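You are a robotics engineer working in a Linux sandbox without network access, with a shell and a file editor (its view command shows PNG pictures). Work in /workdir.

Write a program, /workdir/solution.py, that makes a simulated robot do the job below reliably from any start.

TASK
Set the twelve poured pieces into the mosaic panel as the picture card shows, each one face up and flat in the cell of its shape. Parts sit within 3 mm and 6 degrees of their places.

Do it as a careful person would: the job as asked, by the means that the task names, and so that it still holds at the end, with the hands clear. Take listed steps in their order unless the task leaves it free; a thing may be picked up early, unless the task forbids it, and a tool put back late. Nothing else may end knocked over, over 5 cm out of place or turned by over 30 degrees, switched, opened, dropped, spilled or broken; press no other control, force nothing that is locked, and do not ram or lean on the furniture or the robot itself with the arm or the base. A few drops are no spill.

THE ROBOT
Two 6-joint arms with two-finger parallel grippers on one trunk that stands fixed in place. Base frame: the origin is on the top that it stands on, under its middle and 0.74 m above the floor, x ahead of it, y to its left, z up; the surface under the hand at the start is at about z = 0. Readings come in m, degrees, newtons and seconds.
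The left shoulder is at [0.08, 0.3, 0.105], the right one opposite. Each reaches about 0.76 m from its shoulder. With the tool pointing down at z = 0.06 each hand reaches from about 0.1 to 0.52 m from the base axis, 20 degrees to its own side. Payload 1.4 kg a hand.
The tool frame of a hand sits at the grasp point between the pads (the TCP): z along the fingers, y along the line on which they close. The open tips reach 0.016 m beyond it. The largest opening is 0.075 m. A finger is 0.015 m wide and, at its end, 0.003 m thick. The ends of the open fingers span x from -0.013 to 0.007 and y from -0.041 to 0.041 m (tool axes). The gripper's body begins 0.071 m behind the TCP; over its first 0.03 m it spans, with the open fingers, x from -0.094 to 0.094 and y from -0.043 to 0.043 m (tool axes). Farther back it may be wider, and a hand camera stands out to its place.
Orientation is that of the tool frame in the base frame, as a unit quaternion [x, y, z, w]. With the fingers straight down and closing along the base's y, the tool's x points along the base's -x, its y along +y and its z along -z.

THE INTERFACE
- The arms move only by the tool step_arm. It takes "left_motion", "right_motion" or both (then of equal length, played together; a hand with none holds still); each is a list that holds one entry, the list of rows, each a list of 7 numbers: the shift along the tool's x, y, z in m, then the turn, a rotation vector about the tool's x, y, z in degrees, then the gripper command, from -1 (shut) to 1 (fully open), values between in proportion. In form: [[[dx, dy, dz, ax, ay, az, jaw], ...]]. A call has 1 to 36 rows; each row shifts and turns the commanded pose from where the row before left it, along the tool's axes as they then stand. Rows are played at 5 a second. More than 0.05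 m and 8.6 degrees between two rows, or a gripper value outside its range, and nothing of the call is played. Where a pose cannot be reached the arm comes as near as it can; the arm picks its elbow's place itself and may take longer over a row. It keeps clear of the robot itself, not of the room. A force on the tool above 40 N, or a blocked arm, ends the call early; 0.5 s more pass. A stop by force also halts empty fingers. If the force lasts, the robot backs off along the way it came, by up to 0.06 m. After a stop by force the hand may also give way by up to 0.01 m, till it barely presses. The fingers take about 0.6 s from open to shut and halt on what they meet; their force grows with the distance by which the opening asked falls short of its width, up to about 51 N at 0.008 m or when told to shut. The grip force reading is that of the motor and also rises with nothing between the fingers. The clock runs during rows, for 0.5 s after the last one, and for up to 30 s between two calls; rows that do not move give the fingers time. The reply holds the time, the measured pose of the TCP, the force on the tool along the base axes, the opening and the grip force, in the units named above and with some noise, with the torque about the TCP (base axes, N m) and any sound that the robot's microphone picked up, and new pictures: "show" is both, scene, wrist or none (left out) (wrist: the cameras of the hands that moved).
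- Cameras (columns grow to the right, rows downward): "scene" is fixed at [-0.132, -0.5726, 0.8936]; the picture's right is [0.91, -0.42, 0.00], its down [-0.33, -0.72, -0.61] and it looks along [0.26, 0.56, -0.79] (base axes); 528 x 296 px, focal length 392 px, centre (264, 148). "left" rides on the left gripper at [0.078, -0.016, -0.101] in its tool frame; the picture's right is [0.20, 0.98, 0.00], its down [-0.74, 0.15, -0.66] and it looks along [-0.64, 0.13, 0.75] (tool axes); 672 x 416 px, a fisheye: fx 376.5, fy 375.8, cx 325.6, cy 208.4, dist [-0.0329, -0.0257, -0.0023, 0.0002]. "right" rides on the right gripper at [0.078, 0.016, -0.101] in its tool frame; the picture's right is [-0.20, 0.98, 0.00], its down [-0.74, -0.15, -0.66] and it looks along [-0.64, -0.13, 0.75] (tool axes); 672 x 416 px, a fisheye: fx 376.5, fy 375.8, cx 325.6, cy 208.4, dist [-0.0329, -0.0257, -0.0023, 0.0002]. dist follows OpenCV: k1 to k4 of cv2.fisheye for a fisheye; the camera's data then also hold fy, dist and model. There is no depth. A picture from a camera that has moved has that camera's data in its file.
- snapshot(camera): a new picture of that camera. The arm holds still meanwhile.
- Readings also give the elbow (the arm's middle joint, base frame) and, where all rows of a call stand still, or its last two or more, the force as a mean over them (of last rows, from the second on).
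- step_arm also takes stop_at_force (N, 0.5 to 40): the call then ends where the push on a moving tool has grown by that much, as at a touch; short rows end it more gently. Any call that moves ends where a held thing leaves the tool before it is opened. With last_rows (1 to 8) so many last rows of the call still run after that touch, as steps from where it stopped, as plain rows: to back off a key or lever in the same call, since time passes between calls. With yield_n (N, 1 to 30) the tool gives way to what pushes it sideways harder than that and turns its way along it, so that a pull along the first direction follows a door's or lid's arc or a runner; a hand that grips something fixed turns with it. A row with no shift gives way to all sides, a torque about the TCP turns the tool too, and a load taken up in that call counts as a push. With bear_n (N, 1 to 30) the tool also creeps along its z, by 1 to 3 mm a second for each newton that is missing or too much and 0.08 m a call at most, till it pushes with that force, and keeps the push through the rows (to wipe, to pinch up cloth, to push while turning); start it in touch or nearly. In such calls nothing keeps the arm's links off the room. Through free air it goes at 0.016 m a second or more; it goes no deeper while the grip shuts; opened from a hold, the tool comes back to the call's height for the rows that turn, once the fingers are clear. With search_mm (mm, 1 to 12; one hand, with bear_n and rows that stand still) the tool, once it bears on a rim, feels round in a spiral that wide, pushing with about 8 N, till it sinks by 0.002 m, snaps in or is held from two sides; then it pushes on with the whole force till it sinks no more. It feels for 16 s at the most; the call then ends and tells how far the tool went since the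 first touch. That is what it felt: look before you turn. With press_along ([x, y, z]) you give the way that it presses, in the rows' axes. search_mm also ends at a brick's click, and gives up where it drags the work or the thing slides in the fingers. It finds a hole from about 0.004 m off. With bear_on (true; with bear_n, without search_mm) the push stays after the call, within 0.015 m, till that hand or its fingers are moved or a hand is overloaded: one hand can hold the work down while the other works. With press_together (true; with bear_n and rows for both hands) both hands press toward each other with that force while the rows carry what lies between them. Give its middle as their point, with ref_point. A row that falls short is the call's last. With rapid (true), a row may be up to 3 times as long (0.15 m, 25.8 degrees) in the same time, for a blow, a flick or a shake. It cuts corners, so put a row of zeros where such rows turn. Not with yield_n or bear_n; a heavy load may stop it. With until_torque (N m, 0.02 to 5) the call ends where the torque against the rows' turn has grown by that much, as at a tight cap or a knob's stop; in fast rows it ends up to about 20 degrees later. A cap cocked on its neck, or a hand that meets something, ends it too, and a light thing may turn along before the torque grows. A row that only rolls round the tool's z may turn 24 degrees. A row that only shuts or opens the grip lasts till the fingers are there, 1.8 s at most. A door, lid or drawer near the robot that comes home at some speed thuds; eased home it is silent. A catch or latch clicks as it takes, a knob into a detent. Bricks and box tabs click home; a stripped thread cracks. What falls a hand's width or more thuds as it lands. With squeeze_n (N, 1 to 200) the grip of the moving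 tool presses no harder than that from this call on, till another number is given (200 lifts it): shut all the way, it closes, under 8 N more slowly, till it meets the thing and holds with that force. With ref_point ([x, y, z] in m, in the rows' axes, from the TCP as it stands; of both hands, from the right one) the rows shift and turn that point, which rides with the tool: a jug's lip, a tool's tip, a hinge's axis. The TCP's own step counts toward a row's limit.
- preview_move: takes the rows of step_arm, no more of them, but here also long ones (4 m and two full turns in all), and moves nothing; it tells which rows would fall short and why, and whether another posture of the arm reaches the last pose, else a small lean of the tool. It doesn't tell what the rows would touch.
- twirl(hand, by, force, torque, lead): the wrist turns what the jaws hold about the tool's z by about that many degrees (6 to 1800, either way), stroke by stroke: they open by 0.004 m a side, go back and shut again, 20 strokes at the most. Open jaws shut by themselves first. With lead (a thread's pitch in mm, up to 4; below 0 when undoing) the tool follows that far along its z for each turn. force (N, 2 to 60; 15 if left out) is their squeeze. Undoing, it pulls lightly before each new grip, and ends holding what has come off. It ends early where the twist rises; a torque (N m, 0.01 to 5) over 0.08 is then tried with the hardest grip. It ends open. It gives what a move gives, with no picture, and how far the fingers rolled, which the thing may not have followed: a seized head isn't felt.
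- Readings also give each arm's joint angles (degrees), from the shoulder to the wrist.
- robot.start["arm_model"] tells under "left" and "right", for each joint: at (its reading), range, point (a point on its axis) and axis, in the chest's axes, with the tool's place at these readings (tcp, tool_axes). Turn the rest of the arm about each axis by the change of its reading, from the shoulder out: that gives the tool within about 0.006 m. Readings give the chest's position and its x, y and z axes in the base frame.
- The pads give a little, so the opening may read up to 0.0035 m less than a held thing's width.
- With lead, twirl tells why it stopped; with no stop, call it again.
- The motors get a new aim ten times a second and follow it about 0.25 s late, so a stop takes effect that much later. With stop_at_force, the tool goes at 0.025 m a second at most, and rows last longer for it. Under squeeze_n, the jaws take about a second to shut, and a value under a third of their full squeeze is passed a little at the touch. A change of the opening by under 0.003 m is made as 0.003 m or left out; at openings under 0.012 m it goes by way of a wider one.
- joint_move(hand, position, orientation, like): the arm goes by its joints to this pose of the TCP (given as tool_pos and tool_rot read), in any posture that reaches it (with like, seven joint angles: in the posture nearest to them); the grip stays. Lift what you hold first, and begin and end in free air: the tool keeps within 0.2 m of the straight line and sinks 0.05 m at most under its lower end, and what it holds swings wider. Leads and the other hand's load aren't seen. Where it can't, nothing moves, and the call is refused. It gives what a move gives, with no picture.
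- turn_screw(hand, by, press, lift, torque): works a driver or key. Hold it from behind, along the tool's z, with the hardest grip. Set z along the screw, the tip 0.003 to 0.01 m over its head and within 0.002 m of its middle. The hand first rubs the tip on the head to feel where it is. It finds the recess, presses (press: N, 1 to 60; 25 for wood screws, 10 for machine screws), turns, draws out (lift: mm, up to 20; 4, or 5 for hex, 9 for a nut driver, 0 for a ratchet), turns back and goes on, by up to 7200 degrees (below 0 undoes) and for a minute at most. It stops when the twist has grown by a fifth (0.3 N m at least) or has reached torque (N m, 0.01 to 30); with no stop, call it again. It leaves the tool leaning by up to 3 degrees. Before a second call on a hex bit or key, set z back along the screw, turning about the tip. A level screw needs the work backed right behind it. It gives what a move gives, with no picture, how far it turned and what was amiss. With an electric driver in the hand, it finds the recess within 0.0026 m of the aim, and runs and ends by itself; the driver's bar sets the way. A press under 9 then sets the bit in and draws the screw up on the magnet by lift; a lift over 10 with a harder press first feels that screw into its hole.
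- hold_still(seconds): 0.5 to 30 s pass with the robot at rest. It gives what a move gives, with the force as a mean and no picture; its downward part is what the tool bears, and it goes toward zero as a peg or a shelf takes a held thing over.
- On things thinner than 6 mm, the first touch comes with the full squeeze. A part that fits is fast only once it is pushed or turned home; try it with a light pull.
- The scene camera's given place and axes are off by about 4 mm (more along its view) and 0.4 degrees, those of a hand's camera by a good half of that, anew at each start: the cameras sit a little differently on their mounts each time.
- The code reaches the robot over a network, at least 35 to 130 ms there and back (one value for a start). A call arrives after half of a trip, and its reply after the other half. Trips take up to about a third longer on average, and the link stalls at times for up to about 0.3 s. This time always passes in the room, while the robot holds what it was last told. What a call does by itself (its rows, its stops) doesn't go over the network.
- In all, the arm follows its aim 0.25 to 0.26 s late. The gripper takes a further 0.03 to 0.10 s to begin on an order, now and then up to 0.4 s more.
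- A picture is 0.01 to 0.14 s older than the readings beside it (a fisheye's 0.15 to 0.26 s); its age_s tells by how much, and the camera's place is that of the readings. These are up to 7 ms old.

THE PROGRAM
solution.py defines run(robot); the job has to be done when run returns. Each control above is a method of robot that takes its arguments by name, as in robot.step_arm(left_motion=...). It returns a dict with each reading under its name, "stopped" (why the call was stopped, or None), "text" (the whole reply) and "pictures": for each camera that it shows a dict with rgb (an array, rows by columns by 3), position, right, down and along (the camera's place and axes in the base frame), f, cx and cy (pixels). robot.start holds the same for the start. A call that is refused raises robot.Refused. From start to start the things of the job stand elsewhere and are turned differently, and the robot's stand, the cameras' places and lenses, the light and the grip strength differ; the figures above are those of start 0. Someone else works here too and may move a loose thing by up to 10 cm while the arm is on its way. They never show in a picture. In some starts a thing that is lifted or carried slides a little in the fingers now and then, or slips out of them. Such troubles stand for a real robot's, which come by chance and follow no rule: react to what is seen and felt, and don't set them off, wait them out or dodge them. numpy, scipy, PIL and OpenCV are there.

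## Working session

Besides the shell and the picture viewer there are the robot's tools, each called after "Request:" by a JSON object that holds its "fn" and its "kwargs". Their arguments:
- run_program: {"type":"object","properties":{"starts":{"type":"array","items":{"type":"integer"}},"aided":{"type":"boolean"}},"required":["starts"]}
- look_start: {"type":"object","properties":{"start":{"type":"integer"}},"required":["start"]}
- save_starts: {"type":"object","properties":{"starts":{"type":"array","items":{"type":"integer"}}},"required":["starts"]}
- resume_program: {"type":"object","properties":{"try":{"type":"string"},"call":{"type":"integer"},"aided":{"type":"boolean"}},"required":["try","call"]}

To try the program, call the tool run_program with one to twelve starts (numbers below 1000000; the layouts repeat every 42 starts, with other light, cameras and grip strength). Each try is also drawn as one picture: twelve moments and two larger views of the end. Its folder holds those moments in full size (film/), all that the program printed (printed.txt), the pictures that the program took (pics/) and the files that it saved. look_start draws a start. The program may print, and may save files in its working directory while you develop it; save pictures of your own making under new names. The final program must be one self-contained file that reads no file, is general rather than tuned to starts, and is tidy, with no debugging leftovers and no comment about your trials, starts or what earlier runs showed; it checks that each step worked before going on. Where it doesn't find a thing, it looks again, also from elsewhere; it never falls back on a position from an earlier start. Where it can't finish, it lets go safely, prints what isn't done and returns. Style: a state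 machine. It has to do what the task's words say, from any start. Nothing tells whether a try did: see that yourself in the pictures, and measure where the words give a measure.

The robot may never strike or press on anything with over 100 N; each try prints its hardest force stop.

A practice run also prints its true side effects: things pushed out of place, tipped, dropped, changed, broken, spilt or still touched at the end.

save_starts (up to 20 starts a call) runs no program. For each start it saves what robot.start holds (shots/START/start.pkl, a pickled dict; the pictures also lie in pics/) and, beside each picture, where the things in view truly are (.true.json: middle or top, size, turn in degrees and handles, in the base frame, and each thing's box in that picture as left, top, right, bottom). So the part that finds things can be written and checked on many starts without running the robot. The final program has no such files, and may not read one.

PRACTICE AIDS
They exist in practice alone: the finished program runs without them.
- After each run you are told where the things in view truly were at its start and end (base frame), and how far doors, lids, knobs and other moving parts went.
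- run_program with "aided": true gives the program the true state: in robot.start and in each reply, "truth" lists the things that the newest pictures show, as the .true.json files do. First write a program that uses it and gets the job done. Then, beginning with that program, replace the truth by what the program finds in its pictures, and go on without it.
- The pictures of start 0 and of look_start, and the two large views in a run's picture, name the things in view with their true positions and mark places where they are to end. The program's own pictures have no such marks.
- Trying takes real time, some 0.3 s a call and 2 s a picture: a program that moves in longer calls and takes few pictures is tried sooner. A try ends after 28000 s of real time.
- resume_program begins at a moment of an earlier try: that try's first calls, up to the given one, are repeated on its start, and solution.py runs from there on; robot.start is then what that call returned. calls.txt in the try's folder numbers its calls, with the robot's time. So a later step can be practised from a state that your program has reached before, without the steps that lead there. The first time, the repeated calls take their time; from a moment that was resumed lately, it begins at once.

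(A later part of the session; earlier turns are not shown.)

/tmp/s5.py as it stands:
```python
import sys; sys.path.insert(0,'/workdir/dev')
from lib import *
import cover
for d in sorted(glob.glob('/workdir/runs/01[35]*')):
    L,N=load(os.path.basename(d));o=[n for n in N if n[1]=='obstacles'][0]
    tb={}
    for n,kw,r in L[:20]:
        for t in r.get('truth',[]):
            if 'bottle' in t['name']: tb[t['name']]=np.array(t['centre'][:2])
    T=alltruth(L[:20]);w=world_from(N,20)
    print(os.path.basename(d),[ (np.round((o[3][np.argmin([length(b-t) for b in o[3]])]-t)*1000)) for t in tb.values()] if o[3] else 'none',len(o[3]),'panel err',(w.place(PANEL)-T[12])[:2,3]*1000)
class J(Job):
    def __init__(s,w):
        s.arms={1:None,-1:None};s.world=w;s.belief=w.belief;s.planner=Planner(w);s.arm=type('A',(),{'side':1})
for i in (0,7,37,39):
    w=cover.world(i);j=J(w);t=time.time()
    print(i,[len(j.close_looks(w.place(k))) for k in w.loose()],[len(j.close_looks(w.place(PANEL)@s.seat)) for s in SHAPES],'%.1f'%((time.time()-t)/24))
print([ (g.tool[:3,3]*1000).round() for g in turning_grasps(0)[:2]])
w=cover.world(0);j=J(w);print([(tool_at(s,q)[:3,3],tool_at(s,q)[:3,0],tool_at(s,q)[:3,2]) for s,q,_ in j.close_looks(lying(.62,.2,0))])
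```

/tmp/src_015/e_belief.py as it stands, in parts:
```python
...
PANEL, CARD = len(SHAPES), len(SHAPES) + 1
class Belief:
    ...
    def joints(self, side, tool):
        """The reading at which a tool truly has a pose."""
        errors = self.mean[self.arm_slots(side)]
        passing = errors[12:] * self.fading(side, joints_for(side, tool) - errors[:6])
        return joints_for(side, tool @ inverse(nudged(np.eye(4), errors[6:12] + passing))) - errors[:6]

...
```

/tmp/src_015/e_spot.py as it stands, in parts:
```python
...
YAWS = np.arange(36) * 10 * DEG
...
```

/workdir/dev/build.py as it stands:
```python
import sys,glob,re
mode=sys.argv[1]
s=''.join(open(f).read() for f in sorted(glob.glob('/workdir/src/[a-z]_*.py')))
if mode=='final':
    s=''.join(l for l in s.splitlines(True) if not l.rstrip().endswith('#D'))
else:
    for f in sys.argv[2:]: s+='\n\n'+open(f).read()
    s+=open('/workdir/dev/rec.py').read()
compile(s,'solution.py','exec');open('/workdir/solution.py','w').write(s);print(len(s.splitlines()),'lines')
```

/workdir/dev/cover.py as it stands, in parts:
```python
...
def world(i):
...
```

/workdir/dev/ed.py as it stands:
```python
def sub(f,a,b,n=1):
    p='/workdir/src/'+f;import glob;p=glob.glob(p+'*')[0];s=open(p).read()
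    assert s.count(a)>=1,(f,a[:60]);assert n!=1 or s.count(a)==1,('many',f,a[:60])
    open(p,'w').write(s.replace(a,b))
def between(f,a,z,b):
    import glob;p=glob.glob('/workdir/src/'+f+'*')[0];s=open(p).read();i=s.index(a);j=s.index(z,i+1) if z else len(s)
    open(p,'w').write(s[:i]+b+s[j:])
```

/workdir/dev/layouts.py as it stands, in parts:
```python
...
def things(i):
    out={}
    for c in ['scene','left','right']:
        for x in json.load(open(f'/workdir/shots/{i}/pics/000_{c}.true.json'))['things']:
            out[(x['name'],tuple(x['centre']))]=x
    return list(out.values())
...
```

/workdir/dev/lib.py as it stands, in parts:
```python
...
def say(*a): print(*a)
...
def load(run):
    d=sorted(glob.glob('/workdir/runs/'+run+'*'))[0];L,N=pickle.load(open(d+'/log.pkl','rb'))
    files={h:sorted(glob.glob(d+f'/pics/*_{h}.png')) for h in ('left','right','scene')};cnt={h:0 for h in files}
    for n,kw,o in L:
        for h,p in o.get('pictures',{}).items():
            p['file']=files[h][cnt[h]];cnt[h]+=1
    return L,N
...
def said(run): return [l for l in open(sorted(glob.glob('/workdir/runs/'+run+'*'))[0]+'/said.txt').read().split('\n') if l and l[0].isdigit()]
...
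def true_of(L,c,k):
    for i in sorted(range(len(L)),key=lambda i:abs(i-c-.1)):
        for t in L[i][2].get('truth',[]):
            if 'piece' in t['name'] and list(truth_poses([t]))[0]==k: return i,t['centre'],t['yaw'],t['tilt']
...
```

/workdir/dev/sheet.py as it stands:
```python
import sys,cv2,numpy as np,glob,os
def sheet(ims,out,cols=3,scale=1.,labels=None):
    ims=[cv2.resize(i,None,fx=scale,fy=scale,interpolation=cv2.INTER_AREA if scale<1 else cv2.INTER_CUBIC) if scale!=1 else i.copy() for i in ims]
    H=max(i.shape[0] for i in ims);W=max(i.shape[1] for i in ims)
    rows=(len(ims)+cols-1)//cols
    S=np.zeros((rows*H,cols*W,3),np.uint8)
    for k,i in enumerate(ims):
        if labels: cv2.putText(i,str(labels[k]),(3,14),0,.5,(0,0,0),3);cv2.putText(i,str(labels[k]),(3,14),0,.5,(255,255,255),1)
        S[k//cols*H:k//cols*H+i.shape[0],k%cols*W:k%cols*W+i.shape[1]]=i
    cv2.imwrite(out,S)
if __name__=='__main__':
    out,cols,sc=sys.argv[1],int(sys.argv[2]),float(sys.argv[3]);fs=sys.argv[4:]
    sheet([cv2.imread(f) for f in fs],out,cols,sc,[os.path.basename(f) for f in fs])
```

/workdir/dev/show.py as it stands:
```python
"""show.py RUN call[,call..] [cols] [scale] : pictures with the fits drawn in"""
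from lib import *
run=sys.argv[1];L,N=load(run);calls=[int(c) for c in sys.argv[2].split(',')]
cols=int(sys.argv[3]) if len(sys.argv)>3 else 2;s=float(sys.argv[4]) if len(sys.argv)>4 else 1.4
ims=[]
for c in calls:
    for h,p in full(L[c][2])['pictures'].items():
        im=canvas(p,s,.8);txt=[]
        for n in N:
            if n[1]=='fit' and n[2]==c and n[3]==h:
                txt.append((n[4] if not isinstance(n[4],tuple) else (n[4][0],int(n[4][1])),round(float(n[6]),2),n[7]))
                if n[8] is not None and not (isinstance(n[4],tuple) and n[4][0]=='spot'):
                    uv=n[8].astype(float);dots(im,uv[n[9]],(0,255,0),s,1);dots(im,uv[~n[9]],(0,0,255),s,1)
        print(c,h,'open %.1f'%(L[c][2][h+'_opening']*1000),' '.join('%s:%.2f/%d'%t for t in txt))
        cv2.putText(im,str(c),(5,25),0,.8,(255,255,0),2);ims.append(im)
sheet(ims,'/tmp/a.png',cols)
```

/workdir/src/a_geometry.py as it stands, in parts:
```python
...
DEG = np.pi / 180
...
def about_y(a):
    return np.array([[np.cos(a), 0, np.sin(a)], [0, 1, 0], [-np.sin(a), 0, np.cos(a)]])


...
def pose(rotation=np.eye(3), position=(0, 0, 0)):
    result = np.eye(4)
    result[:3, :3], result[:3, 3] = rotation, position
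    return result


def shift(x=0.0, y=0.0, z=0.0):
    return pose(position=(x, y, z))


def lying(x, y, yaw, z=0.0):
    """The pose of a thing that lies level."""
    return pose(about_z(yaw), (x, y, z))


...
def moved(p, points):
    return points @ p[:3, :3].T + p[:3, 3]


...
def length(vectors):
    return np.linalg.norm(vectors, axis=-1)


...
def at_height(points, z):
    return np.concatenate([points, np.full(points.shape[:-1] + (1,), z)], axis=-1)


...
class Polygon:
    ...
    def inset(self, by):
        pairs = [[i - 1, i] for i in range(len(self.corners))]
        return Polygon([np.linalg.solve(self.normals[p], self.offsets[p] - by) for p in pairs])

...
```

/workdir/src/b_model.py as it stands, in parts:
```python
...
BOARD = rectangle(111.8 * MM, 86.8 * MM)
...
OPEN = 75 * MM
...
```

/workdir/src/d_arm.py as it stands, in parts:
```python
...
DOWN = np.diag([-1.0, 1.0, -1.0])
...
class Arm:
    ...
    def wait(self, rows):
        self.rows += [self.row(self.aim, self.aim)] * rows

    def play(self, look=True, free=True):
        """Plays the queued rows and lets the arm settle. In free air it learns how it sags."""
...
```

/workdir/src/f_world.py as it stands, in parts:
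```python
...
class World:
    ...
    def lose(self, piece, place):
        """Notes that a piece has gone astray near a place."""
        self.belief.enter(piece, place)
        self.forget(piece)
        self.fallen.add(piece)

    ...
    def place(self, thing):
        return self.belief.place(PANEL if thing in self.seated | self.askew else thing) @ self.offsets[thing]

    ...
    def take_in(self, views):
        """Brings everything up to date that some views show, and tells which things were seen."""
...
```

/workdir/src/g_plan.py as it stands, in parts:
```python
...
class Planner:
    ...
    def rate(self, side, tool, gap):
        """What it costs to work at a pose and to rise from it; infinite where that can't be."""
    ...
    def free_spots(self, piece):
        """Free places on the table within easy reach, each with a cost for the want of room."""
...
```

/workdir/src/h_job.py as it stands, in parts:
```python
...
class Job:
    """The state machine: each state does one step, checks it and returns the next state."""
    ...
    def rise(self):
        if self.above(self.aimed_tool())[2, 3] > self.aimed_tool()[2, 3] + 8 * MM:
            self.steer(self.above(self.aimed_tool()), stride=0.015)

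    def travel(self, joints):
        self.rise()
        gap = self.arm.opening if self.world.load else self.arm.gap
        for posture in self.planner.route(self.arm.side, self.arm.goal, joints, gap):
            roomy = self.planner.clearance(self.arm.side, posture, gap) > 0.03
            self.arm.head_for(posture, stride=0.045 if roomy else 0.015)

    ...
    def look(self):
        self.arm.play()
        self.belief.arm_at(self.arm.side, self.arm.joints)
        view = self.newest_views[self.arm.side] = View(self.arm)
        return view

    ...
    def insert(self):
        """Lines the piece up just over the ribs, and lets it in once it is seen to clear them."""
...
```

```bash
cd /workdir/dev; sed -i "s|o=\[n for n in N if n\[1\]=='obstacles'\]\[0\]$|o=([n for n in N if n[1]=='obstacles']+[None])[0]\n    if o is None: continue|; s|for n,kw,r in L\[:20\]|for n,kw,r in L|" /tmp/s5.py; python /tmp/s5.py; python - <<'E'
import sys; sys.path.insert(0,'/workdir/dev')
import layouts
print([t for t in layouts.things(39) if 'piece' not in t['name']])
E
```

```text
013_start1 [array([20.,  4.])] 2 panel err [ 7.62 -0.5 ]
013_start3 [array([20., -8.])] 2 panel err [-1.42 -2.94]
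013_start5 [array([28.,  8.])] 2 panel err [10.17 -0.69]
013_start6 [array([12.,  0.])] 2 panel err [-0.49 -4.11]
[{'name': 'mosaic panel', 'centre': [0.35, -0.16, 0.011], 'size': [0.224, 0.174, 0.021], 'yaw': -90.0, 'tilt': 0, 'foot_top_z': [0.0, 0.021], 'box': [302, -180, 713, 170]}, {'name': 'paint bottle', 'centre': [0.64, 0.21, 0.093], 'size': [0.054, 0.054, 0.186], 'yaw': -100.0, 'tilt': 0, 'foot_top_z': [0.0, 0.186], 'box': [686, 197, 715, 277]}, {'name': 'paint bottle', 'centre': [0.67, 0.29, 0.093], 'size': [0.054, 0.054, 0.186], 'yaw': -80.0, 'tilt': 0, 'foot_top_z': [0.0, 0.186], 'box': [711, 204, 715, 213]}, {'name': 'picture card', 'centre': [0.647, -0.145, 0.133], 'size': [0.42, 0.193, 0.265], 'yaw': -90.0, 'tilt': 0, 'foot_top_z': [0.0, 0.265], 'box': [301, 163, 714, 557]}]Traceback (most recent call last):
  File "/tmp/s5.py", line 5, in <module>
    L,N=load(os.path.basename(d));o=([n for n in N if n[1]=='obstacles']+[None])[0]
        ~~~~^^^^^^^^^^^^^^^^^^^^^
  File "/workdir/dev/lib.py", line 36, in load
    d=sorted(glob.glob('/workdir/runs/'+run+'*'))[0];L,N=pickle.load(open(d+'/log.pkl','rb'))
                                                                     ~~~~^^^^^^^^^^^^^^^^^^^
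FileNotFoundError: [Errno 2] No such file or directory: '/workdir/runs/013_start7/log.pkl'
```

```bash
cd /workdir/dev; sed -i "s|    L,N=load(os.path.basename(d));|    if not os.path.exists(d+'/log.pkl'): continue\n    L,N=load(os.path.basename(d));|; s|tb\[t\['name'\]\]=|tb[tuple(np.round(t['centre'][:2],2))]=|" /tmp/s5.py; python /tmp/s5.py
```

```text
013_start1 [array([20.,  4.]), array([22., 12.])] 2 panel err [ 7.62 -0.5 ]
013_start3 [array([20., -8.]), array([22., -8.])] 2 panel err [-1.42 -2.94]
013_start5 [array([28.,  8.]), array([30.,  0.])] 2 panel err [10.17 -0.69]
013_start6 [array([12.,  0.])] 2 panel err [-0.49 -4.11]
013_start8 [array([ 4., 20.]), array([-2., 28.])] 2 panel err [0.69 7.25]
013_start9 [array([ 4., 20.]), array([ 6., 28.])] 2 panel err [ 0.53 10.21]
015_start12 [array([-4., 24.]), array([-2., 24.]), array([-10.,  25.])] 2 panel err [5.05 7.02]
015_start29 [array([-12.,  24.])] 2 panel err [ 1.75 10.82]
015_start3 [array([ 4., -8.]), array([6., 0.])] 2 panel err [-0.83 -2.92]
015_start31 [array([ 4., -4.])] 2 panel err [-1.11 -3.7 ]
015_start37 [array([-4.,  4.]), array([-34., -76.])] 1 panel err [-1.42  0.18]
015_start39 [array([-4., 16.]), array([-2., 24.])] 2 panel err [8.36 7.08]
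015_start4 [array([ 6., 14.]), array([ 0., 14.])] 2 panel err [7.92 5.44]Traceback (most recent call last):
  File "/tmp/s5.py", line 12, in <module>
    T=alltruth(L[:20]);w=world_from(N,20)
                         ~~~~~~~~~~^^^^^^
  File "/workdir/dev/lib.py", line 68, in world_from
    n=[n for n in N if n[1]=='world' and n[0]<=c][-1];w=World();b=w.belief
      ~~~~~~~~~~~~~~~~~~~~~~~~~~~~~~~~~~~~~~~~~~~^^^^
IndexError: list index out of range
```

```bash
cd /workdir/dev; sed -i "s|glob.glob('/workdir/runs/01\[35\]\*')|[]|" /tmp/s5.py; python /tmp/s5.py; cat e7.py
```

```text
0 [3, 3, 3, 3, 3, 3, 3, 3, 3, 3, 3, 3] [3, 3, 3, 3, 3, 3, 3, 3, 3, 3, 3, 3] 0.1
7 [3, 3, 3, 3, 3, 3, 3, 3, 1, 3, 3, 3] [3, 3, 3, 3, 3, 3, 3, 3, 3, 3, 3, 3] 0.1
37 [3, 2, 3, 3, 3, 3, 0, 3, 3, 3, 3, 0] [3, 3, 3, 3, 3, 3, 3, 3, 3, 3, 3, 3] 0.0
39 [3, 1, 3, 3, 3, 3, 3, 3, 2, 3, 3, 3] [3, 3, 3, 3, 3, 3, 3, 3, 3, 3, 3, 3] 0.1
[array([ 0.,  8., -6.]), array([  1., -19.,  -6.])]
[]
def run(robot):
    import random
    rng = np.random.default_rng(int(robot.start["left_tool_pos"][2] * 1e4))
    arms = {side: Arm(robot, hand) for hand, side in SIDES.items()}
    for arm in arms.values(): arm.jump(PARKED)
    arm = arms[int(rng.choice([1, 1, -1]))]; arm.jump(HOME)
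    radii = np.arange(0.21, 0.069, -0.004)
    for k in range(220):
        bearing = -arm.side * rng.uniform(-50, 110) * DEG
        R = about_z(bearing) @ about_z(rng.uniform(-115, 115) * DEG) @ DOWN @ about_y(rng.uniform(-25, 35) * DEG)
        z = rng.choice([0.024, 0.075]); arm.gap = rng.choice([0, 0.075, 0.075])
        if k == 0 or arm.gap != last:
            pass
        last = arm.gap
        aims = [arm.aim] + [pose(R, (*(arm_base(arm.side)[:2] + r * about_z(bearing)[:2, 0]), z)) for r in radii]
        if slack(joints_for(arm.side, aims[1])) < 0: continue
        try:
            reply = robot.preview_move(**{arm.hand + "_motion": [list(map(arm.row, aims, aims[1:]))]})
        except robot.Refused as e:
            print(e); continue
        note("probe", arm.side, aims[1:], arm.gap, reply["text"])
```

```bash
cd /workdir/dev; cat > /tmp/ed1.py <<'E'
import sys; sys.path.insert(0,'/workdir/dev')
from ed import *
between('h_','''        for side, yaw, lean, back in itertools''','''        for cost, side, yaw, tool in sorted(options''','''        for side, yaw, lean in itertools.product(self.arms, YAWS[::2], np.array([0, 15, 30, 40]) * DEG):
            tool = lying(*place[:2, 3], yaw) @ pose(DOWN @ about_y(-lean)) @ shift(x=0.01, z=-0.095 / np.cos(lean))
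            options.append((self.planner.rate(side, tool, OPEN) + (side != self.arm.side) + 4 * lean, side, yaw, tool))
''')
E
python /tmp/ed1.py; python /tmp/s5.py
cat > e8.py <<'E'
# practice experiment: throw some pieces so that they land anyhow
THROWN = set()
plain_carry = Job.carry
DICE = []


def carry(self):
    if not DICE: DICE.append(np.random.default_rng(int(self.robot.start["left_tool_pos"][2] * 1e4)))
    rng = DICE[0]
    if self.piece in THROWN or len(THROWN) >= 4 or self.counts[self.carry] < 2:
        return plain_carry(self)
    THROWN.add(self.piece)
    mode = (len(THROWN) + int(self.robot.start["left_tool_pos"][2] * 1e4)) % 4
    side = self.arm.side
    panel = self.world.place(PANEL)
    for _ in range(3000):
        if mode in (0, 2):
            spots = self.planner.free_spots(self.piece); p = spots[rng.integers(len(spots))][1]; z = rng.uniform(0.06, 0.11); lean = -rng.uniform(55, 85)
        elif mode == 1:
            p = moved(panel, np.array([rng.uniform(-.09, .09), rng.uniform(-.07, .07), 0]))[:2]; z = 0.065; lean = -rng.uniform(0, 30)
        else:
            rim = BOARD.inset(-0.002).rim(0.01); p = moved(panel, at_height(rim[rng.integers(len(rim))], 0))[:2]; z = 0.06; lean = -rng.uniform(0, 15)
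        tool = lying(*p, rng.uniform(-np.pi, np.pi), z) @ pose(DOWN @ about_y(lean * DEG))
        if self.planner.rate(side, tool, OPEN) < 2: break
    else:
        return plain_carry(self)
    self.travel(self.belief.joints(side, tool))
    self.look()
    say("  throw", mode, p, z, lean)
    self.arm.gap = OPEN; self.arm.wait(5); self.arm.play(look=False)
    self.world.lose(self.piece, self.world.tool(self.arm) @ self.world.load.in_hand); self.world.load = None
    self.rise()
    self.world.take_in([self.look()])
    return self.choose


Job.carry = carry
E
cd ..; python dev/build.py dev dev/e8.py
```

```text
0 [3, 3, 3, 3, 3, 3, 3, 3, 3, 3, 3, 3] [3, 3, 3, 3, 3, 3, 3, 3, 3, 3, 3, 3] 0.1
7 [3, 3, 3, 3, 3, 3, 3, 3, 2, 3, 3, 3] [3, 3, 3, 3, 3, 3, 3, 3, 3, 3, 3, 3] 0.1
37 [3, 2, 3, 3, 3, 3, 1, 3, 3, 3, 3, 2] [3, 3, 3, 3, 3, 3, 3, 3, 3, 3, 3, 3] 0.0
39 [3, 1, 3, 3, 3, 3, 3, 3, 2, 3, 3, 3] [3, 3, 3, 3, 3, 3, 3, 3, 3, 3, 3, 3] 0.1
[array([ 0.,  8., -6.]), array([  1., -19.,  -6.])]
[]
2245 lines
```

Request:
{"fn": "run_program", "kwargs": {"starts": [10,11,13,16,17,18], "aided": true}}

```text
start 10: the program ran to its end; ended at 907 s after 395 calls; force stops 1, the hardest at 40 N; side effects: wj piece4 is still touched; picture: runs/016_start10/film.png
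truly, at the start (base frame, m): mosaic panel middle [0.313, 0.089, 0.011], turned -92.0 degrees; poured mosaic piece middle [0.222, -0.09, 0.008], turned -173.0 degrees; poured mosaic piece middle [0.451, 0.44, 0.008], turned 167.0 degrees; poured mosaic piece middle [0.184, -0.179, 0.008], turned -45.0 degrees; poured mosaic piece middle [0.348, 0.254, 0.008], turned -5.0 degrees; poured mosaic piece middle [0.022, -0.129, 0.008], turned 142.0 degrees; poured mosaic piece middle [0.216, 0.378, 0.008], turned -3.0 degrees; poured mosaic piece middle [0.206, 0.483, 0.008], turned -114.0 degrees; poured mosaic piece middle [0.17, 0.145, 0.008], turned -174.0 degrees; poured mosaic piece middle [0.398, -0.244, 0.008], turned -133.0 degrees; poured mosaic piece middle [0.418, -0.157, 0.008], turned 130.0 degrees; poured mosaic piece middle [0.362, 0.367, 0.008], turned -8.0 degrees; poured mosaic piece middle [0.311, -0.277, 0.008], turned -178.0 degrees; grooved mold wall middle [0.33, -0.37, 0.02], turned -180.0 degrees; grooved mold wall middle [0.33, -0.445, 0.02], turned -180.0 degrees; paint bottle middle [0.59, 0.46, 0.093], turned -100.0 degrees
truly, at the end (base frame, m): mosaic panel middle [0.265, -0.001, 0.011], turned -99.0 degrees; poured mosaic piece middle [0.229, 0.081, 0.022], turned -99.0 degrees; poured mosaic piece middle [0.226, 0.037, 0.022], turned -99.0 degrees; poured mosaic piece middle [0.209, -0.013, 0.022], turned -100.0 degrees; poured mosaic piece middle [0.197, -0.106, 0.027], turned -130.0 degrees; poured mosaic piece middle [0.025, -0.165, 0.035], turned 148.0 degrees; poured mosaic piece middle [0.168, -0.127, 0.008], turned -147.0 degrees; poured mosaic piece middle [0.251, -0.028, 0.022], turned -99.0 degrees; poured mosaic piece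 middle [0.264, -0.076, 0.022], turned -99.0 degrees; poured mosaic piece middle [0.398, -0.244, 0.008], turned -133.0 degrees; poured mosaic piece middle [0.418, -0.157, 0.008], turned 130.0 degrees; poured mosaic piece middle [0.306, -0.029, 0.022], turned -99.0 degrees; poured mosaic piece middle [0.306, -0.077, 0.022], turned -99.0 degrees; grooved mold wall middle [0.33, -0.445, 0.02], turned -180.0 degrees; grooved mold wall middle [0.33, -0.37, 0.02], turned -180.0 degrees; mold base plate middle [0.29, -0.67, 0.038], turned -90.0 degrees
Not done: pieces [0, 1, 2, 3, 4, 5, 6, 7, 8, 9, 10, 11] are not seen flat in their cells.
{'begin': 1, 'survey': 1, 'choose': 32, 'reach': 23, 'grip': 22, 'carry': 21, 'insert': 17, 'inspect': 16, 'search': 7, 'recover': 40} cpu 85 MB 238
['254   interrupted: out of reach', '259   interrupted: out of reach', '287   interrupted: stopped in row 4 (left hand): the force on the tool', '357   interrupted: the arm is far from its goal']

start 11: the program ran to its end; ended at 1717 s after 480 calls; force stops 0; side effects: wj piece9 is still touched; picture: runs/016_start11/film.png
truly, at the start (base frame, m): mosaic panel middle [0.35, 0.14, 0.011], turned -90.0 degrees; poured mosaic piece middle [0.284, -0.224, 0.008], turned 143.0 degrees; poured mosaic piece middle [0.522, 0.4, 0.008], turned -117.0 degrees; poured mosaic piece middle [0.428, -0.235, 0.008], turned -170.0 degrees; poured mosaic piece middle [0.327, 0.421, 0.008], turned -149.0 degrees; poured mosaic piece middle [0.36, -0.059, 0.008], turned -94.0 degrees; poured mosaic piece middle [0.162, 0.172, 0.008], turned -153.0 degrees; poured mosaic piece middle [0.28, 0.33, 0.008], turned 21.0 degrees; poured mosaic piece middle [0.486, 0.181, 0.008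], turned 159.0 degrees; poured mosaic piece middle [0.29, -0.133, 0.008], turned 74.0 degrees; poured mosaic piece middle [0.476, -0.1, 0.008], turned -32.0 degrees; poured mosaic piece middle [0.172, 0.039, 0.008], turned 2.0 degrees; grooved mold wall middle [0.38, -0.32, 0.02], turned -180.0 degrees; grooved mold wall middle [0.38, -0.395, 0.02], turned -180.0 degrees; round mold core middle [0.47, -0.54, 0.009], turned -90.0 degrees; picture card middle [0.639, 0.128, 0.133], turned -89.0 degrees
truly, at the end (base frame, m): mosaic panel middle [0.484, 0.473, 0.019], turned 96.0 degrees; poured mosaic piece middle [0.539, 0.404, 0.037], turned 96.0 degrees; poured mosaic piece middle [0.533, 0.498, 0.031], turned 96.0 degrees; poured mosaic piece middle [0.519, 0.549, 0.028], turned 96.0 degrees; poured mosaic piece middle [0.334, -0.18, 0.008], turned 10.0 degrees; poured mosaic piece middle [0.489, 0.502, 0.029], turned 96.0 degrees; poured mosaic piece middle [0.464, 0.545, 0.026], turned 96.0 degrees; poured mosaic piece middle [0.278, 0.006, 0.008], turned 121.0 degrees; poured mosaic piece middle [0.233, 0.09, 0.014], turned -1.0 degrees; poured mosaic piece middle [0.45, 0.436, 0.038], turned 172.0 degrees; poured mosaic piece middle [0.424, 0.537, 0.025], turned 97.0 degrees; grooved mold wall middle [0.38, -0.395, 0.02], turned -180.0 degrees; grooved mold wall middle [0.38, -0.32, 0.02], turned -180.0 degrees; mold base plate middle [0.34, -0.62, 0.038], turned -90.0 degrees; round mold core middle [0.47, -0.54, 0.009], turned -90.0 degrees; picture card middle [0.639, 0.128, 0.133], turned -89.0 degrees
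Traceback (most recent call last):
  File "solution.py", line 2237, in run
    plain_run(r)
    ~~~~~~~~~^^^
  File "solution.py", line 2124, in run
    Job(robot).run()
    ~~~~~~~~~~~~~~^^
  File "solution.py", line 1703, in run
    state = state()
  File "solution.py", line 2025, in inspect
    view = self.look()
  File "solution.py", line 1748, in look
    self.arm.play()
    ~~~~~~~~~~~~~^^
  File "solution.py", line 640, in play
    reply = self.robot.step_arm(**{self.hand + "_motion": [part]}, show="wrist" if look and not rows else "none")
  File "solution.py", line 2211, in g
    if len(s.log) > 480: raise RuntimeError('call cap')
                         ^^^^^^^^^^^^^^^^^^^^^^^^^^^^^^
RuntimeError: call cap

{'begin': 1, 'survey': 1, 'choose': 75, 'reach': 47, 'grip': 37, 'carry': 27, 'insert': 7, 'inspect': 31, 'search': 28, 'recover': 3, 'slide': 1} cpu 346 MB 239
['46   interrupted: stopped in row 9 (left hand): the held thing left th', '129   interrupted: stopped in row 11 (left hand): the held thing left ', '319   interrupted: stopped in row 8 (left hand): the held thing left t']

start 13: the program ran to its end; ended at 551 s after 203 calls; force stops 0; side effects: none; picture: runs/016_start13/film.png
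truly, at the start (base frame, m): mosaic panel middle [0.345, 0.005, 0.011], turned -84.0 degrees; poured mosaic piece middle [0.22, 0.174, 0.008], turned -177.0 degrees; poured mosaic piece middle [0.54, 0.397, 0.008], turned 3.0 degrees; poured mosaic piece middle [0.493, -0.161, 0.008], turned 80.0 degrees; poured mosaic piece middle [0.344, 0.23, 0.008], turned -89.0 degrees; poured mosaic piece middle [0.287, -0.248, 0.008], turned -27.0 degrees; poured mosaic piece middle [0.211, 0.383, 0.008], turned -52.0 degrees; poured mosaic piece middle [0.43, 0.232, 0.008], turned 165.0 degrees; poured mosaic piece middle [0.114, 0.067, 0.008], turned -170.0 degrees; poured mosaic piece middle [0.156, -0.05, 0.008], turned 142.0 degrees; poured mosaic piece middle [0.419, -0.327, 0.008], turned -51.0 degrees; poured mosaic piece middle [0.324, 0.4, 0.008], turned -114.0 degrees; poured mosaic piece middle [0.493, 0.006, 0.008], turned 103.0 degrees; grooved mold wall middle [0.38, -0.42, 0.02], turned -180.0 degrees; grooved mold wall middle [0.38, -0.495, 0.02], turned -180.0 degrees; paint bottle middle [0.64, 0.41, 0.093], turned -100.0 degrees
truly, at the end (base frame, m): mosaic panel middle [0.345, 0.005, 0.011], turned -84.0 degrees; poured mosaic piece middle [0.289, 0.075, 0.022], turned -84.0 degrees; poured mosaic piece middle [0.297, 0.03, 0.022], turned -84.0 degrees; poured mosaic piece middle [0.295, -0.02, 0.022], turned -84.0 degrees; poured mosaic piece middle [0.308, -0.072, 0.022], turned -84.0 degrees; poured mosaic piece middle [0.34, 0.077, 0.022], turned -84.0 degrees; poured mosaic piece middle [0.35, 0.023, 0.022], turned -84.0 degrees; poured mosaic piece middle [0.338, -0.024, 0.022], turned -84.0 degrees; poured mosaic piece middle [0.364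, -0.067, 0.022], turned -85.0 degrees; poured mosaic piece middle [0.387, 0.088, 0.022], turned -85.0 degrees; poured mosaic piece middle [0.39, 0.042, 0.022], turned -84.0 degrees; poured mosaic piece middle [0.393, -0.013, 0.022], turned -84.0 degrees; poured mosaic piece middle [0.405, -0.059, 0.022], turned -84.0 degrees; grooved mold wall middle [0.38, -0.42, 0.02], turned -180.0 degrees; grooved mold wall middle [0.38, -0.495, 0.02], turned -180.0 degrees; mold base plate middle [0.34, -0.72, 0.038], turned -90.0 degrees
All twelve pieces are set.
{'begin': 1, 'survey': 1, 'choose': 24, 'reach': 19, 'grip': 17, 'carry': 16, 'insert': 12, 'inspect': 13, 'search': 4, 'check': 1, 'finish': 1} cpu 65 MB 239
[]

start 16: the program ran to its end; ended at 1032 s after 302 calls; force stops 0; side effects: none; picture: runs/016_start16/film.png
truly, at the start (base frame, m): mosaic panel middle [0.331, 0.207, 0.011], turned -87.0 degrees; poured mosaic piece middle [0.232, 0.427, 0.008], turned 125.0 degrees; poured mosaic piece middle [0.5, 0.499, 0.008], turned -12.0 degrees; poured mosaic piece middle [0.337, -0.002, 0.008], turned -89.0 degrees; poured mosaic piece middle [0.23, 0.52, 0.008], turned 178.0 degrees; poured mosaic piece middle [0.101, 0.084, 0.008], turned 141.0 degrees; poured mosaic piece middle [0.181, 0.168, 0.008], turned 99.0 degrees; poured mosaic piece middle [0.389, 0.379, 0.008], turned -76.0 degrees; poured mosaic piece middle [0.147, 0.433, 0.008], turned -84.0 degrees; poured mosaic piece middle [0.446, -0.084, 0.008], turned -45.0 degrees; poured mosaic piece middle [0.127, -0.004, 0.008], turned -26.0 degrees; poured mosaic piece middle [0.374, 0.529, 0.008], turned -113.0 degrees; poured mosaic piece middle [0.469, 0.117, 0.008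], turned -94.0 degrees; grooved mold wall middle [0.38, -0.295, 0.02], turned -180.0 degrees; grooved mold wall middle [0.38, -0.22, 0.02], turned -180.0 degrees; round mold core middle [0.47, -0.44, 0.009], turned -90.0 degrees
truly, at the end (base frame, m): mosaic panel middle [0.331, 0.207, 0.011], turned -87.0 degrees; poured mosaic piece middle [0.278, 0.279, 0.022], turned -87.0 degrees; poured mosaic piece middle [0.285, 0.235, 0.022], turned -87.0 degrees; poured mosaic piece middle [0.493, 0.202, 0.008], turned -109.0 degrees; poured mosaic piece middle [0.289, 0.134, 0.022], turned -87.0 degrees; poured mosaic piece middle [0.331, 0.28, 0.022], turned -87.0 degrees; poured mosaic piece middle [0.273, 0.074, 0.017], turned -137.0 degrees; poured mosaic piece middle [0.324, 0.179, 0.022], turned -87.0 degrees; poured mosaic piece middle [0.345, 0.134, 0.022], turned -86.0 degrees; poured mosaic piece middle [0.377, 0.288, 0.022], turned -88.0 degrees; poured mosaic piece middle [0.379, 0.241, 0.022], turned -87.0 degrees; poured mosaic piece middle [0.24, -0.146, 0.027], turned -91.0 degrees; poured mosaic piece middle [0.387, 0.139, 0.022], turned -87.0 degrees; mold base plate middle [0.34, -0.52, 0.038], turned -90.0 degrees; grooved mold wall middle [0.382, -0.294, 0.02], turned 180.0 degrees; grooved mold wall middle [0.38, -0.22, 0.02], turned -180.0 degrees
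Not done: pieces [0, 2, 4, 5, 10] are not seen flat in their cells.
{'begin': 1, 'survey': 1, 'choose': 29, 'search': 6, 'reach': 21, 'grip': 17, 'carry': 13, 'insert': 9, 'inspect': 11, 'recover': 2, 'check': 2, 'finish': 1} cpu 94 MB 239
['276   interrupted: the arm is far from its goal', '277   interrupted: the arm is far from its goal']

start 17: the program ran to its end; ended at 811 s after 274 calls; force stops 0; side effects: none; picture: runs/016_start17/film.png
truly, at the start (base frame, m): mosaic panel middle [0.398, 0.13, 0.011], turned 172.0 degrees; poured mosaic piece middle [0.373, -0.03, 0.008], turned 177.0 degrees; poured mosaic piece middle [0.454, 0.465, 0.008], turned -8.0 degrees; poured mosaic piece middle [0.505, -0.169, 0.008], turned 77.0 degrees; poured mosaic piece middle [0.405, 0.319, 0.008], turned -50.0 degrees; poured mosaic piece middle [0.078, -0.086, 0.008], turned -99.0 degrees; poured mosaic piece middle [0.158, 0.117, 0.008], turned -78.0 degrees; poured mosaic piece middle [0.317, 0.285, 0.008], turned -1.0 degrees; poured mosaic piece middle [0.511, 0.363, 0.008], turned 167.0 degrees; poured mosaic piece middle [0.371, -0.289, 0.008], turned 153.0 degrees; poured mosaic piece middle [0.23, -0.1, 0.008], turned -25.0 degrees; poured mosaic piece middle [0.219, 0.336, 0.008], turned -164.0 degrees; poured mosaic piece middle [0.236, -0.224, 0.008], turned 3.0 degrees; grooved mold wall middle [0.38, -0.42, 0.02], turned -180.0 degrees; grooved mold wall middle [0.38, -0.495, 0.02], turned -180.0 degrees; paint bottle middle [0.64, 0.41, 0.093], turned -100.0 degrees
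truly, at the end (base frame, m): mosaic panel middle [0.398, 0.13, 0.011], turned 172.0 degrees; poured mosaic piece middle [0.479, 0.168, 0.022], turned 172.0 degrees; poured mosaic piece middle [0.434, 0.17, 0.022], turned 171.0 degrees; poured mosaic piece middle [0.386, 0.186, 0.022], turned 170.0 degrees; poured mosaic piece middle [0.333, 0.185, 0.022], turned 172.0 degrees; poured mosaic piece middle [0.469, 0.118, 0.022], turned 172.0 degrees; poured mosaic piece middle [0.415, 0.122, 0.022], turned 172.0 degrees; poured mosaic piece middle [0.371, 0.144, 0.022], turned 171.0 degrees; poured mosaic piece middle [0.324, 0.131, 0.022], turned 171.0 degrees; poured mosaic piece middle [0.468, 0.07, 0.022], turned 171.0 degrees; poured mosaic piece middle [0.423, 0.078, 0.022], turned 172.0 degrees; poured mosaic piece middle [0.369, 0.088, 0.022], turned 172.0 degrees; poured mosaic piece middle [0.322, 0.089, 0.022], turned 172.0 degrees; grooved mold wall middle [0.38, -0.42, 0.02], turned -180.0 degrees; grooved mold wall middle [0.38, -0.495, 0.02], turned -180.0 degrees; mold base plate middle [0.34, -0.72, 0.038], turned -90.0 degrees
All twelve pieces are set.
{'begin': 1, 'survey': 1, 'choose': 40, 'search': 12, 'reach': 27, 'grip': 19, 'carry': 16, 'insert': 12, 'inspect': 20, 'slide': 5, 'check': 1, 'finish': 1} cpu 106 MB 239
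[]

start 18: the program ran to its end; ended at 707 s after 262 calls; force stops 0; side effects: none; picture: runs/016_start18/film.png
truly, at the start (base frame, m): mosaic panel middle [0.35, 0.09, 0.011], turned -90.0 degrees; poured mosaic piece middle [0.185, 0.058, 0.008], turned 56.0 degrees; poured mosaic piece middle [0.367, 0.27, 0.008], turned 123.0 degrees; poured mosaic piece middle [0.371, -0.271, 0.008], turned 160.0 degrees; poured mosaic piece middle [0.331, 0.363, 0.008], turned -96.0 degrees; poured mosaic piece middle [0.423, -0.105, 0.008], turned -128.0 degrees; poured mosaic piece middle [0.068, 0.131, 0.008], turned 44.0 degrees; poured mosaic piece middle [0.456, 0.375, 0.008], turned -125.0 degrees; poured mosaic piece middle [0.489, 0.112, 0.008], turned 161.0 degrees; poured mosaic piece middle [0.257, -0.146, 0.008], turned 86.0 degrees; poured mosaic piece middle [0.522, -0.245, 0.008], turned 140.0 degrees; poured mosaic piece middle [0.415, 0.479, 0.008], turned 166.0 degrees; poured mosaic piece middle [0.181, -0.202, 0.008], turned -99.0 degrees; grooved mold wall middle [0.38, -0.37, 0.02], turned -180.0 degrees; grooved mold wall middle [0.38, -0.445, 0.02], turned -180.0 degrees; paint bottle middle [0.64, 0.46, 0.093], turned -100.0 degrees
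truly, at the end (base frame, m): mosaic panel middle [0.35, 0.09, 0.011], turned -90.0 degrees; poured mosaic piece middle [0.3, 0.166, 0.022], turned -90.0 degrees; poured mosaic piece middle [0.305, 0.12, 0.022], turned -90.0 degrees; poured mosaic piece middle [0.297, 0.07, 0.022], turned -90.0 degrees; poured mosaic piece middle [0.306, 0.018, 0.022], turned -90.0 degrees; poured mosaic piece middle [0.353, 0.163, 0.022], turned -90.0 degrees; poured mosaic piece middle [0.355, 0.109, 0.022], turned -90.0 degrees; poured mosaic piece middle [0.341, 0.062, 0.022], turned -90.0 degrees; poured mosaic piece middle [0.36, 0.016, 0.022], turned -90.0 degrees; poured mosaic piece middle [0.401, 0.169, 0.022], turned -91.0 degrees; poured mosaic piece middle [0.399, 0.123, 0.022], turned -91.0 degrees; poured mosaic piece middle [0.395, 0.068, 0.022], turned -90.0 degrees; poured mosaic piece middle [0.402, 0.02, 0.022], turned -90.0 degrees; grooved mold wall middle [0.38, -0.445, 0.02], turned -180.0 degrees; grooved mold wall middle [0.38, -0.37, 0.02], turned -180.0 degrees; mold base plate middle [0.34, -0.67, 0.038], turned -90.0 degrees
All twelve pieces are set.
{'begin': 1, 'survey': 1, 'choose': 36, 'search': 4, 'reach': 24, 'grip': 21, 'carry': 16, 'insert': 12, 'inspect': 18, 'slide': 2, 'recover': 1, 'check': 1, 'finish': 1} cpu 71 MB 239
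['170   interrupted: out of reach']
```

```bash
cd /workdir/dev; cat > brief.py <<'E'
"""brief.py RUN [from] [to]: condensed story with truth"""
from lib import *
run=sys.argv[1];a=int(sys.argv[2]) if len(sys.argv)>2 else 0;b=int(sys.argv[3]) if len(sys.argv)>3 else 9999
L,N=load(run);out=[];lastp=None
def tr(c,k):
    t=true_of(L,c,k);return '[T@%d %s y%.0f t%.0f]'%(t[0],' '.join('%.0f'%(x*1000) for x in t[1]),t[2],t[3]) if t else ''
line=''
for l in said(run):
    p=l.split();c=int(p[0])
    if not a<=c<=b or p[1] in('choose','near','error','held'): continue
    if p[1]=='plan':
        P=[t for i in range(c,-1,-1) for t in L[i][2].get('truth',[]) if 'panel' in t['name']][:1]
        if P and (lastp is None or length(np.array(P[0]['centre'])-lastp)>0.003): lastp=np.array(P[0]['centre']);line+='\n  PANEL %s %s'%(P[0]['centre'],P[0]['yaw'])
        line+='\n%d '%c+' '.join(p[2:]).replace('cost ','')+' '+tr(c,int(p[2]))+':'
    elif p[1] in('throw',): line+=' THROW%s'%p[2]
    elif p[1]=='guess': line+=' guess(%s)'%' '.join(p[2:])
    elif p[1]=='interrupted:': line+=' !%d(%s)'%(c,' '.join(p[2:])[-70:][:70] if 'stopped' not in l else l.split('):')[1][:30])
    elif p[1] in('askew','lost','slid'): line+=' %s(%s)'%(p[1],' '.join(p[2:]))
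    else: line+=' '+p[1]+('@%d'%c if p[1] in('search','check') else '')
print(line)
E
python brief.py 016_start10 0 365 | cut -c1-420
```

```text
 begin survey missing
  PANEL [0.313, 0.089, 0.011] -92.0
18 6 1 Grasp 0.1 None [T@18 206 483 8 y-114 t0]: reach grip carry insert inspect
29 5 1 Grasp 0.1 None [T@29 216 378 8 y-3 t0]: reach grip carry THROW0 search@38 guess(0.29 1 [168.15 -95.81 16.29] [0.0, 0.93, 0.89]) guess(0.24 2 [364.04 3.34 47.81] [0.0, 0.0, 0.0]) guess(0.20 5 [360.49 2.26 49.12] [0.0, 0.0, 0.0])
41 3 1 Grasp 0.3 None [T@41 348 254 8 y-5 t0]: reach grip carry THROW1
48 1 1 Grasp 0.4 None [T@48 451 440 8 y167 t0]: reach grip carry THROW2 search@55 guess(0.28 0 [448.11 262.52 0.26] [0.89, 0.7, 0.94]) guess(0.08 4 [315.85 64.39 53.61] [0.4, 0.0, 0.0]) guess(0.06 5 [314.86 66.87 59.16] [0.0, 0.0, 0.0])
58 0 1 Grasp 0.5 None [T@58 222 -90 8 y-174 t0]: reach grip carry THROW3 search@66
67 10 1 Grasp 0.7 None [T@67 362 367 8 y-8 t0]: reach grip carry insert slid(1.51 -> 1.87 [-0.08 -0.19 1.04 -0.84 0.46 0.8 ]) slid(1.58 -> 1.88 [ 0.41 -0.53 0.12 -0.93 0.05 0.51]) slid(0.93 -> 1.92 [-0.1 -0.03 1.78 -1.03 0.35 -0.03]) put_back lay_down inspect
91 10 1 Grasp 0.9 None [T@91 364 366 8 y-8 t0]: reach grip carry insert inspect
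100 7 1 Grasp 1.0 None [T@100 170 145 8 y-174 t0]: reach grip carry insert inspect
112 1 1 Grasp 1.4 None [T@112 459 255 8 y17 t0]: reach grip carry insert put_back lay_down inspect search@126
127 0 1 Grasp 0.9 None [T@127 210 33 16 y-2 t24]: reach grip
130 4 1 Grasp 2.1 None [T@130 22 -129 8 y142 t0]:
132 4 1 Grasp 2.5 None [T@132 22 -129 8 y142 t0]:
133 1 1 Grasp 2.6 None [T@133 461 255 8 y17 t0]: reach grip carry insert slid(1.69 -> 1.87 [-0.96 0.02 0.16 0.55 2.13 -0.17]) slid(1.33 -> 1.86 [-0.75 0.27 -0.09 1.32 2.84 -0.06]) slid(1.27 -> 1.94 [ 0.36 0.29 -0.76 1.44 2.16 -0. ]) slid(1.58 -> 1.89 [-0.68 0.18 0.05 0.93 1.75 -0.16]) put_back lay_down inspect
157 2 -1 Grasp 2.8 None [T@157 184 -179 8 y-45 t0]: reach grip carry insert inspect
167 11 -1 Grasp 1.5 None [T@167 311 -277 8 y-178 t0]: reach grip carry insert inspect
179 4 1 Grasp 4.8 None [T@179 22 -129 8 y142 t0]: reach grip carry insert slid(1.64 -> 1.91 [-0.05 -0.95 0.39 -1.89 -0.06 -0.05]) slid(1.65 -> 1.93 [ 0.06 -0.44 0.14 -1.8 -0.16 0.03]) slid(1.69 -> 1.94 [-0. -0.26 -0.03 -1.52 -0.16 -0.05]) slid(1.90 -> 1.95 [ 0.01 -0.22 -0.03 -1.16 -0.06 0.06]) slid(1.93 -> 1.96 [ 0.01 -0.34 0.04 -1.15 0.06 0.21]) put_back lay_down inspect
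207 4 1 Grasp 1.9 None [T@207 23 -124 8 y141 t0]: reach grip carry insert put_back lay_down inspect
233 4 1 Grasp 0.9 None [T@233 30 -112 8 y140 t0]: reach grip carry insert slid(1.03 -> 1.95 [ 0.45 0.38 1.59 3.49 -4.33 0.71]) slid(1.30 -> 1.96 [ 0.69 0.51 0.36 2.28 -3.62 0.11]) slid(0.63 -> 1.86 [ 2.62 2.56 0.34 9.2 -12.56 0.38]) put_back lay_down inspect askew([ 292.06 -285.37 -15.01 -8.65 -15.95 -124.76] True)
248 4 1 Grasp 1.6 None [T@248 28 -117 8 y141 t0]: reach search@250 !254(out of reach) recover search@257 !259(out of reach) recover
262 0 1 Grasp 2.5 None [T@262 197 30 8 y-11 t0]: reach grip carry insert inspect
272 4 1 Grasp 2.0 None [T@272 28 -117 8 y141 t0]: reach grip carry insert slid(1.88 -> 1.95 [ 0.4 -0.62 0.96 0.01 -0.86 -0.18]) put_back lay_down slid(1.42 -> 1.73 [-0.22 0.91 -0.22 2.16 -0.12 0.34]) inspect !287( the force on the tool passed ) recover search@290
292 4 1 Grasp 1.4 None [T@292 34 -112 8 y142 t0]: reach grip carry insert slid(0.97 -> 1.94 [ 0.39 0.45 1.46 4.71 -4.96 0.53]) slid(0.66 -> 1.75 [ 2.33 2.1 2.43 10.98 -12.96 1.63]) put_back lay_down inspect
305 4 1 Grasp 2.8 None [T@305 35 -111 8 y146 t0]: reach grip carry insert slid(1.67 -> 1.91 [-0.5 -0.57 0.83 0.75 -0.75 0.27]) slid(0.26 -> 1.67 [ 2.49 2.37 2.52 11.32 -14.39 1.18]) put_back lay_down inspect
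324 1 1 Grasp 3.0 None [T@324 454 262 8 y16 t0]: reach grip carry insert inspect
333 4 1 Grasp 3.4 None [T@333 39 -108 8 y149 t0]: reach grip carry insert slid(1.69 -> 1.96 [ 0.18 0.11 0.77 2.19 -0.28 -0.05]) slid(1.74 -> 1.97 [ 0.26 0.33 0.44 1.94 -0.91 -0.49]) slid(1.70 -> 1.97 [-0. 0.54 0.31 2.49 -0.07 -0. ]) slid(1.71 -> 1.95 [ 0.12 0.53 0.24 2.37 -0.62 -0.28]) put_back lay_down !357(the arm is far from its goal) recover !358(out of reach) recover !359(out of reach) recover !360(out of reach)
```

```bash
cd /workdir/dev; awk '($1>=41 && $1<=49)||($1>=67 && $1<=90)||($1>=112 && $1<=130) || ($1>=179 && $1<=205)' ../runs/016_start10/said.txt | cut -c1-110; python show.py 016_start10 48,78,119,190 2 1.2
```

```text
41   guess 0.29 1 [168.15 -95.81  16.29] [0.0, 0.93, 0.89]
41   guess 0.24 2 [364.04   3.34  47.81] [0.0, 0.0, 0.0]
41   guess 0.20 5 [360.49   2.26  49.12] [0.0, 0.0, 0.0]
41 choose 5
41   plan 3 1 Grasp cost 0.3 None
42 reach 3
43 grip 3
44   error [ 0.48 -0.35  0.03  0.09  0.01 -0.26] sunk 0.0
45   held [-0.11  0.4   0.82 -0.37 -0.38 -0.58]
45 carry 3
46   throw 1 [0.32 0.11] 0.065 -15.801381369991859
48 choose 3
48   plan 1 1 Grasp cost 0.4 None
49 reach 1
67 choose 0
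67   plan 10 1 Grasp cost 0.7 None
68 reach 10
69 grip 10
70   error [-0.88  0.36 -0.77  0.17  0.03 -0.48] sunk -0.8
71   held [-0.46  0.77 -0.24 -0.17  0.14 -0.34]
71 carry 10
72 insert 10
73   near [ 0.53 -1.1  22.5   0.2   0.1  -0.21] 1.2 22.6
74   near [ 0.5  -0.8  22.21  0.23  0.01 -0.1 ] 0.9 22.3
75   near [ 0.31  0.16 21.63  0.69 -0.23 -0.13] 0.4 22.0
76   slid 1.51 -> 1.87 [-0.08 -0.19  1.04 -0.84  0.46  0.8 ]
76   near [ 0.11  1.04 21.78  0.17  0.15  0.79] 1.2 21.9
77   near [ 0.17  1.95 22.32  1.35 -0.56  0.39] 2.0 23.1
78   near [ 0.72  3.25 22.02  1.78 -0.59 -0.04] 3.3 23.0
79   slid 1.58 -> 1.88 [ 0.41 -0.53  0.12 -0.93  0.05  0.51]
79   near [ 2.2   4.8  21.15  1.26 -0.6   0.39] 4.9 21.9
80   slid 0.93 -> 1.92 [-0.1  -0.03  1.78 -1.03  0.35 -0.03]
80   near [13.46 10.82  6.83  0.02 -1.42 -0.55] 16.3 7.6
81   near [13.21 11.04  6.87  1.4  -2.59 -0.6 ] 16.1 8.3
82   near [13.17 11.07  7.11  1.48 -2.65 -0.69] 16.1 8.6
83   near [-13.74  -7.18  13.36  -1.86   2.64   0.59] 15.0 14.9
84   near [-14.17  -7.66  13.66  -2.12   2.75   0.96] 15.7 15.3
85   near [ -7.   -11.41  14.92  -2.93   1.8    0.04] 12.9 16.7
86   near [-4.75 -8.65 15.13 -2.19  1.21 -0.03] 9.3 16.4
87   near [-3.34 -3.82 18.07 -0.95  0.8   0.12] 5.1 18.7
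88   near [-1.65 -1.53 20.5  -0.34  0.31  0.16] 2.3 20.7
88 put_back 10
88 lay_down 10
90 inspect 10
112 choose 7
112   plan 1 1 Grasp cost 1.4 None
113 reach 1
114 grip 1
115   error [-1.21 -0.49 -1.11  0.08 -0.21 -0.29] sunk -1.3
116   error [ 0.32  0.48  0.04 -0.14  0.01  0.04] sunk 0.1
117   held [ 0.42 -0.19  1.94 -0.24  0.05 -0.86]
117 carry 1
118 insert 1
119   near [ 0.5  -0.61 23.05  0.04 -0.01  0.14] 0.7 23.1
120   near [ 0.81 -0.32 22.21  0.33 -0.2   0.12] 0.9 22.4
121   near [ 1.09  0.05 21.97  0.65 -0.34  0.11] 1.1 22.3
122   near [ 1.37  0.58 21.69  1.14 -0.82  0.08] 1.5 22.4
123 put_back 1
123 lay_down 1
125 inspect 1
126 choose 1
126 search 1
127 choose 1
127   plan 0 1 Grasp cost 0.9 None
128 reach 0
129 grip 0
130 choose 0
130   plan 4 1 Grasp cost 2.1 None
179 choose 11
179   plan 4 1 Grasp cost 4.8 None
181 reach 4
183 grip 4
184   error [4.17 0.2  0.47 0.07 0.45 0.11] sunk 1.9
185   error [3.1  1.07 2.07 0.25 0.48 0.11] sunk 3.0
186   error [-0.48 -0.74  1.29 -0.1   0.35 -0.02] sunk 1.0
187   held [-0.1  -1.    1.28  0.13 -0.26 -0.57]
187 carry 4
188 insert 4
189   near [ 1.19  1.39 21.92 -0.19 -0.06 -0.05] 1.8 22.0
190   near [ 1.48  2.01 21.6   0.89 -0.69 -0.09] 2.5 22.2
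191   slid 1.64 -> 1.91 [-0.05 -0.95  0.39 -1.89 -0.06 -0.05]
191   near [ 1.76  2.   21.5  -0.67 -0.87 -0.14] 2.7 22.1
192   slid 1.65 -> 1.93 [ 0.06 -0.44  0.14 -1.8  -0.16  0.03]
192   near [ 2.33  3.1  21.39 -0.53 -1.11 -0.3 ] 3.9 22.0
193   slid 1.69 -> 1.94 [-0.   -0.26 -0.03 -1.52 -0.16 -0.05]
193   near [ 2.76  3.72 21.92 -0.29 -0.93  0.1 ] 4.6 22.4
194   slid 1.90 -> 1.95 [ 0.01 -0.22 -0.03 -1.16 -0.06  0.06]
194   near [ 2.99  4.21 21.77 -0.51 -0.81  0.17] 5.2 22.3
195   slid 1.93 -> 1.96 [ 0.01 -0.34  0.04 -1.15  0.06  0.21]
195   near [ 3.43  4.38 22.32 -0.28 -0.35  0.32] 5.6 22.6
196   near [ 3.6   5.08 22.44  1.19 -0.36 -0.1 ] 6.2 23.1
197   near [ 3.55  5.19 22.25  1.13 -0.79  0.02] 6.3 23.0
198   near [ 3.54  5.18 22.27  1.24 -0.79  0.12] 6.3 23.1
199   near [ 3.48  5.21 22.19  1.1  -0.78  0.18] 6.3 22.9
200   near [ 3.37  5.09 22.21  1.   -0.7   0.22] 6.1 22.9
201   near [ 2.96  4.84 22.11  1.08 -0.79  0.25] 5.7 22.8
202   near [ 2.71  4.6  21.93  0.87 -0.93  0.12] 5.3 22.6
203   near [ 2.39  4.41 21.83  0.81 -0.85  0.16] 5.0 22.5
204   near [ 2.04  3.73 21.95  0.56 -0.52  0.33] 4.3 22.4
204 put_back 4
204 lay_down 4
48 left open 74.5 12:0.80/618 13:0.89/188 ('spot', 3):0.99/140 ('spot', 9):0.99/126 ('spot', 8):1.00/112 3:0.73/63 8:1.00/112 9:1.00/126
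78 left open 54.8 held:0.98/98 12:0.78/608
119 left open 54.3 held:0.96/99 12:0.79/566
190 left open 49.2 held:0.94/98 12:0.85/506
```

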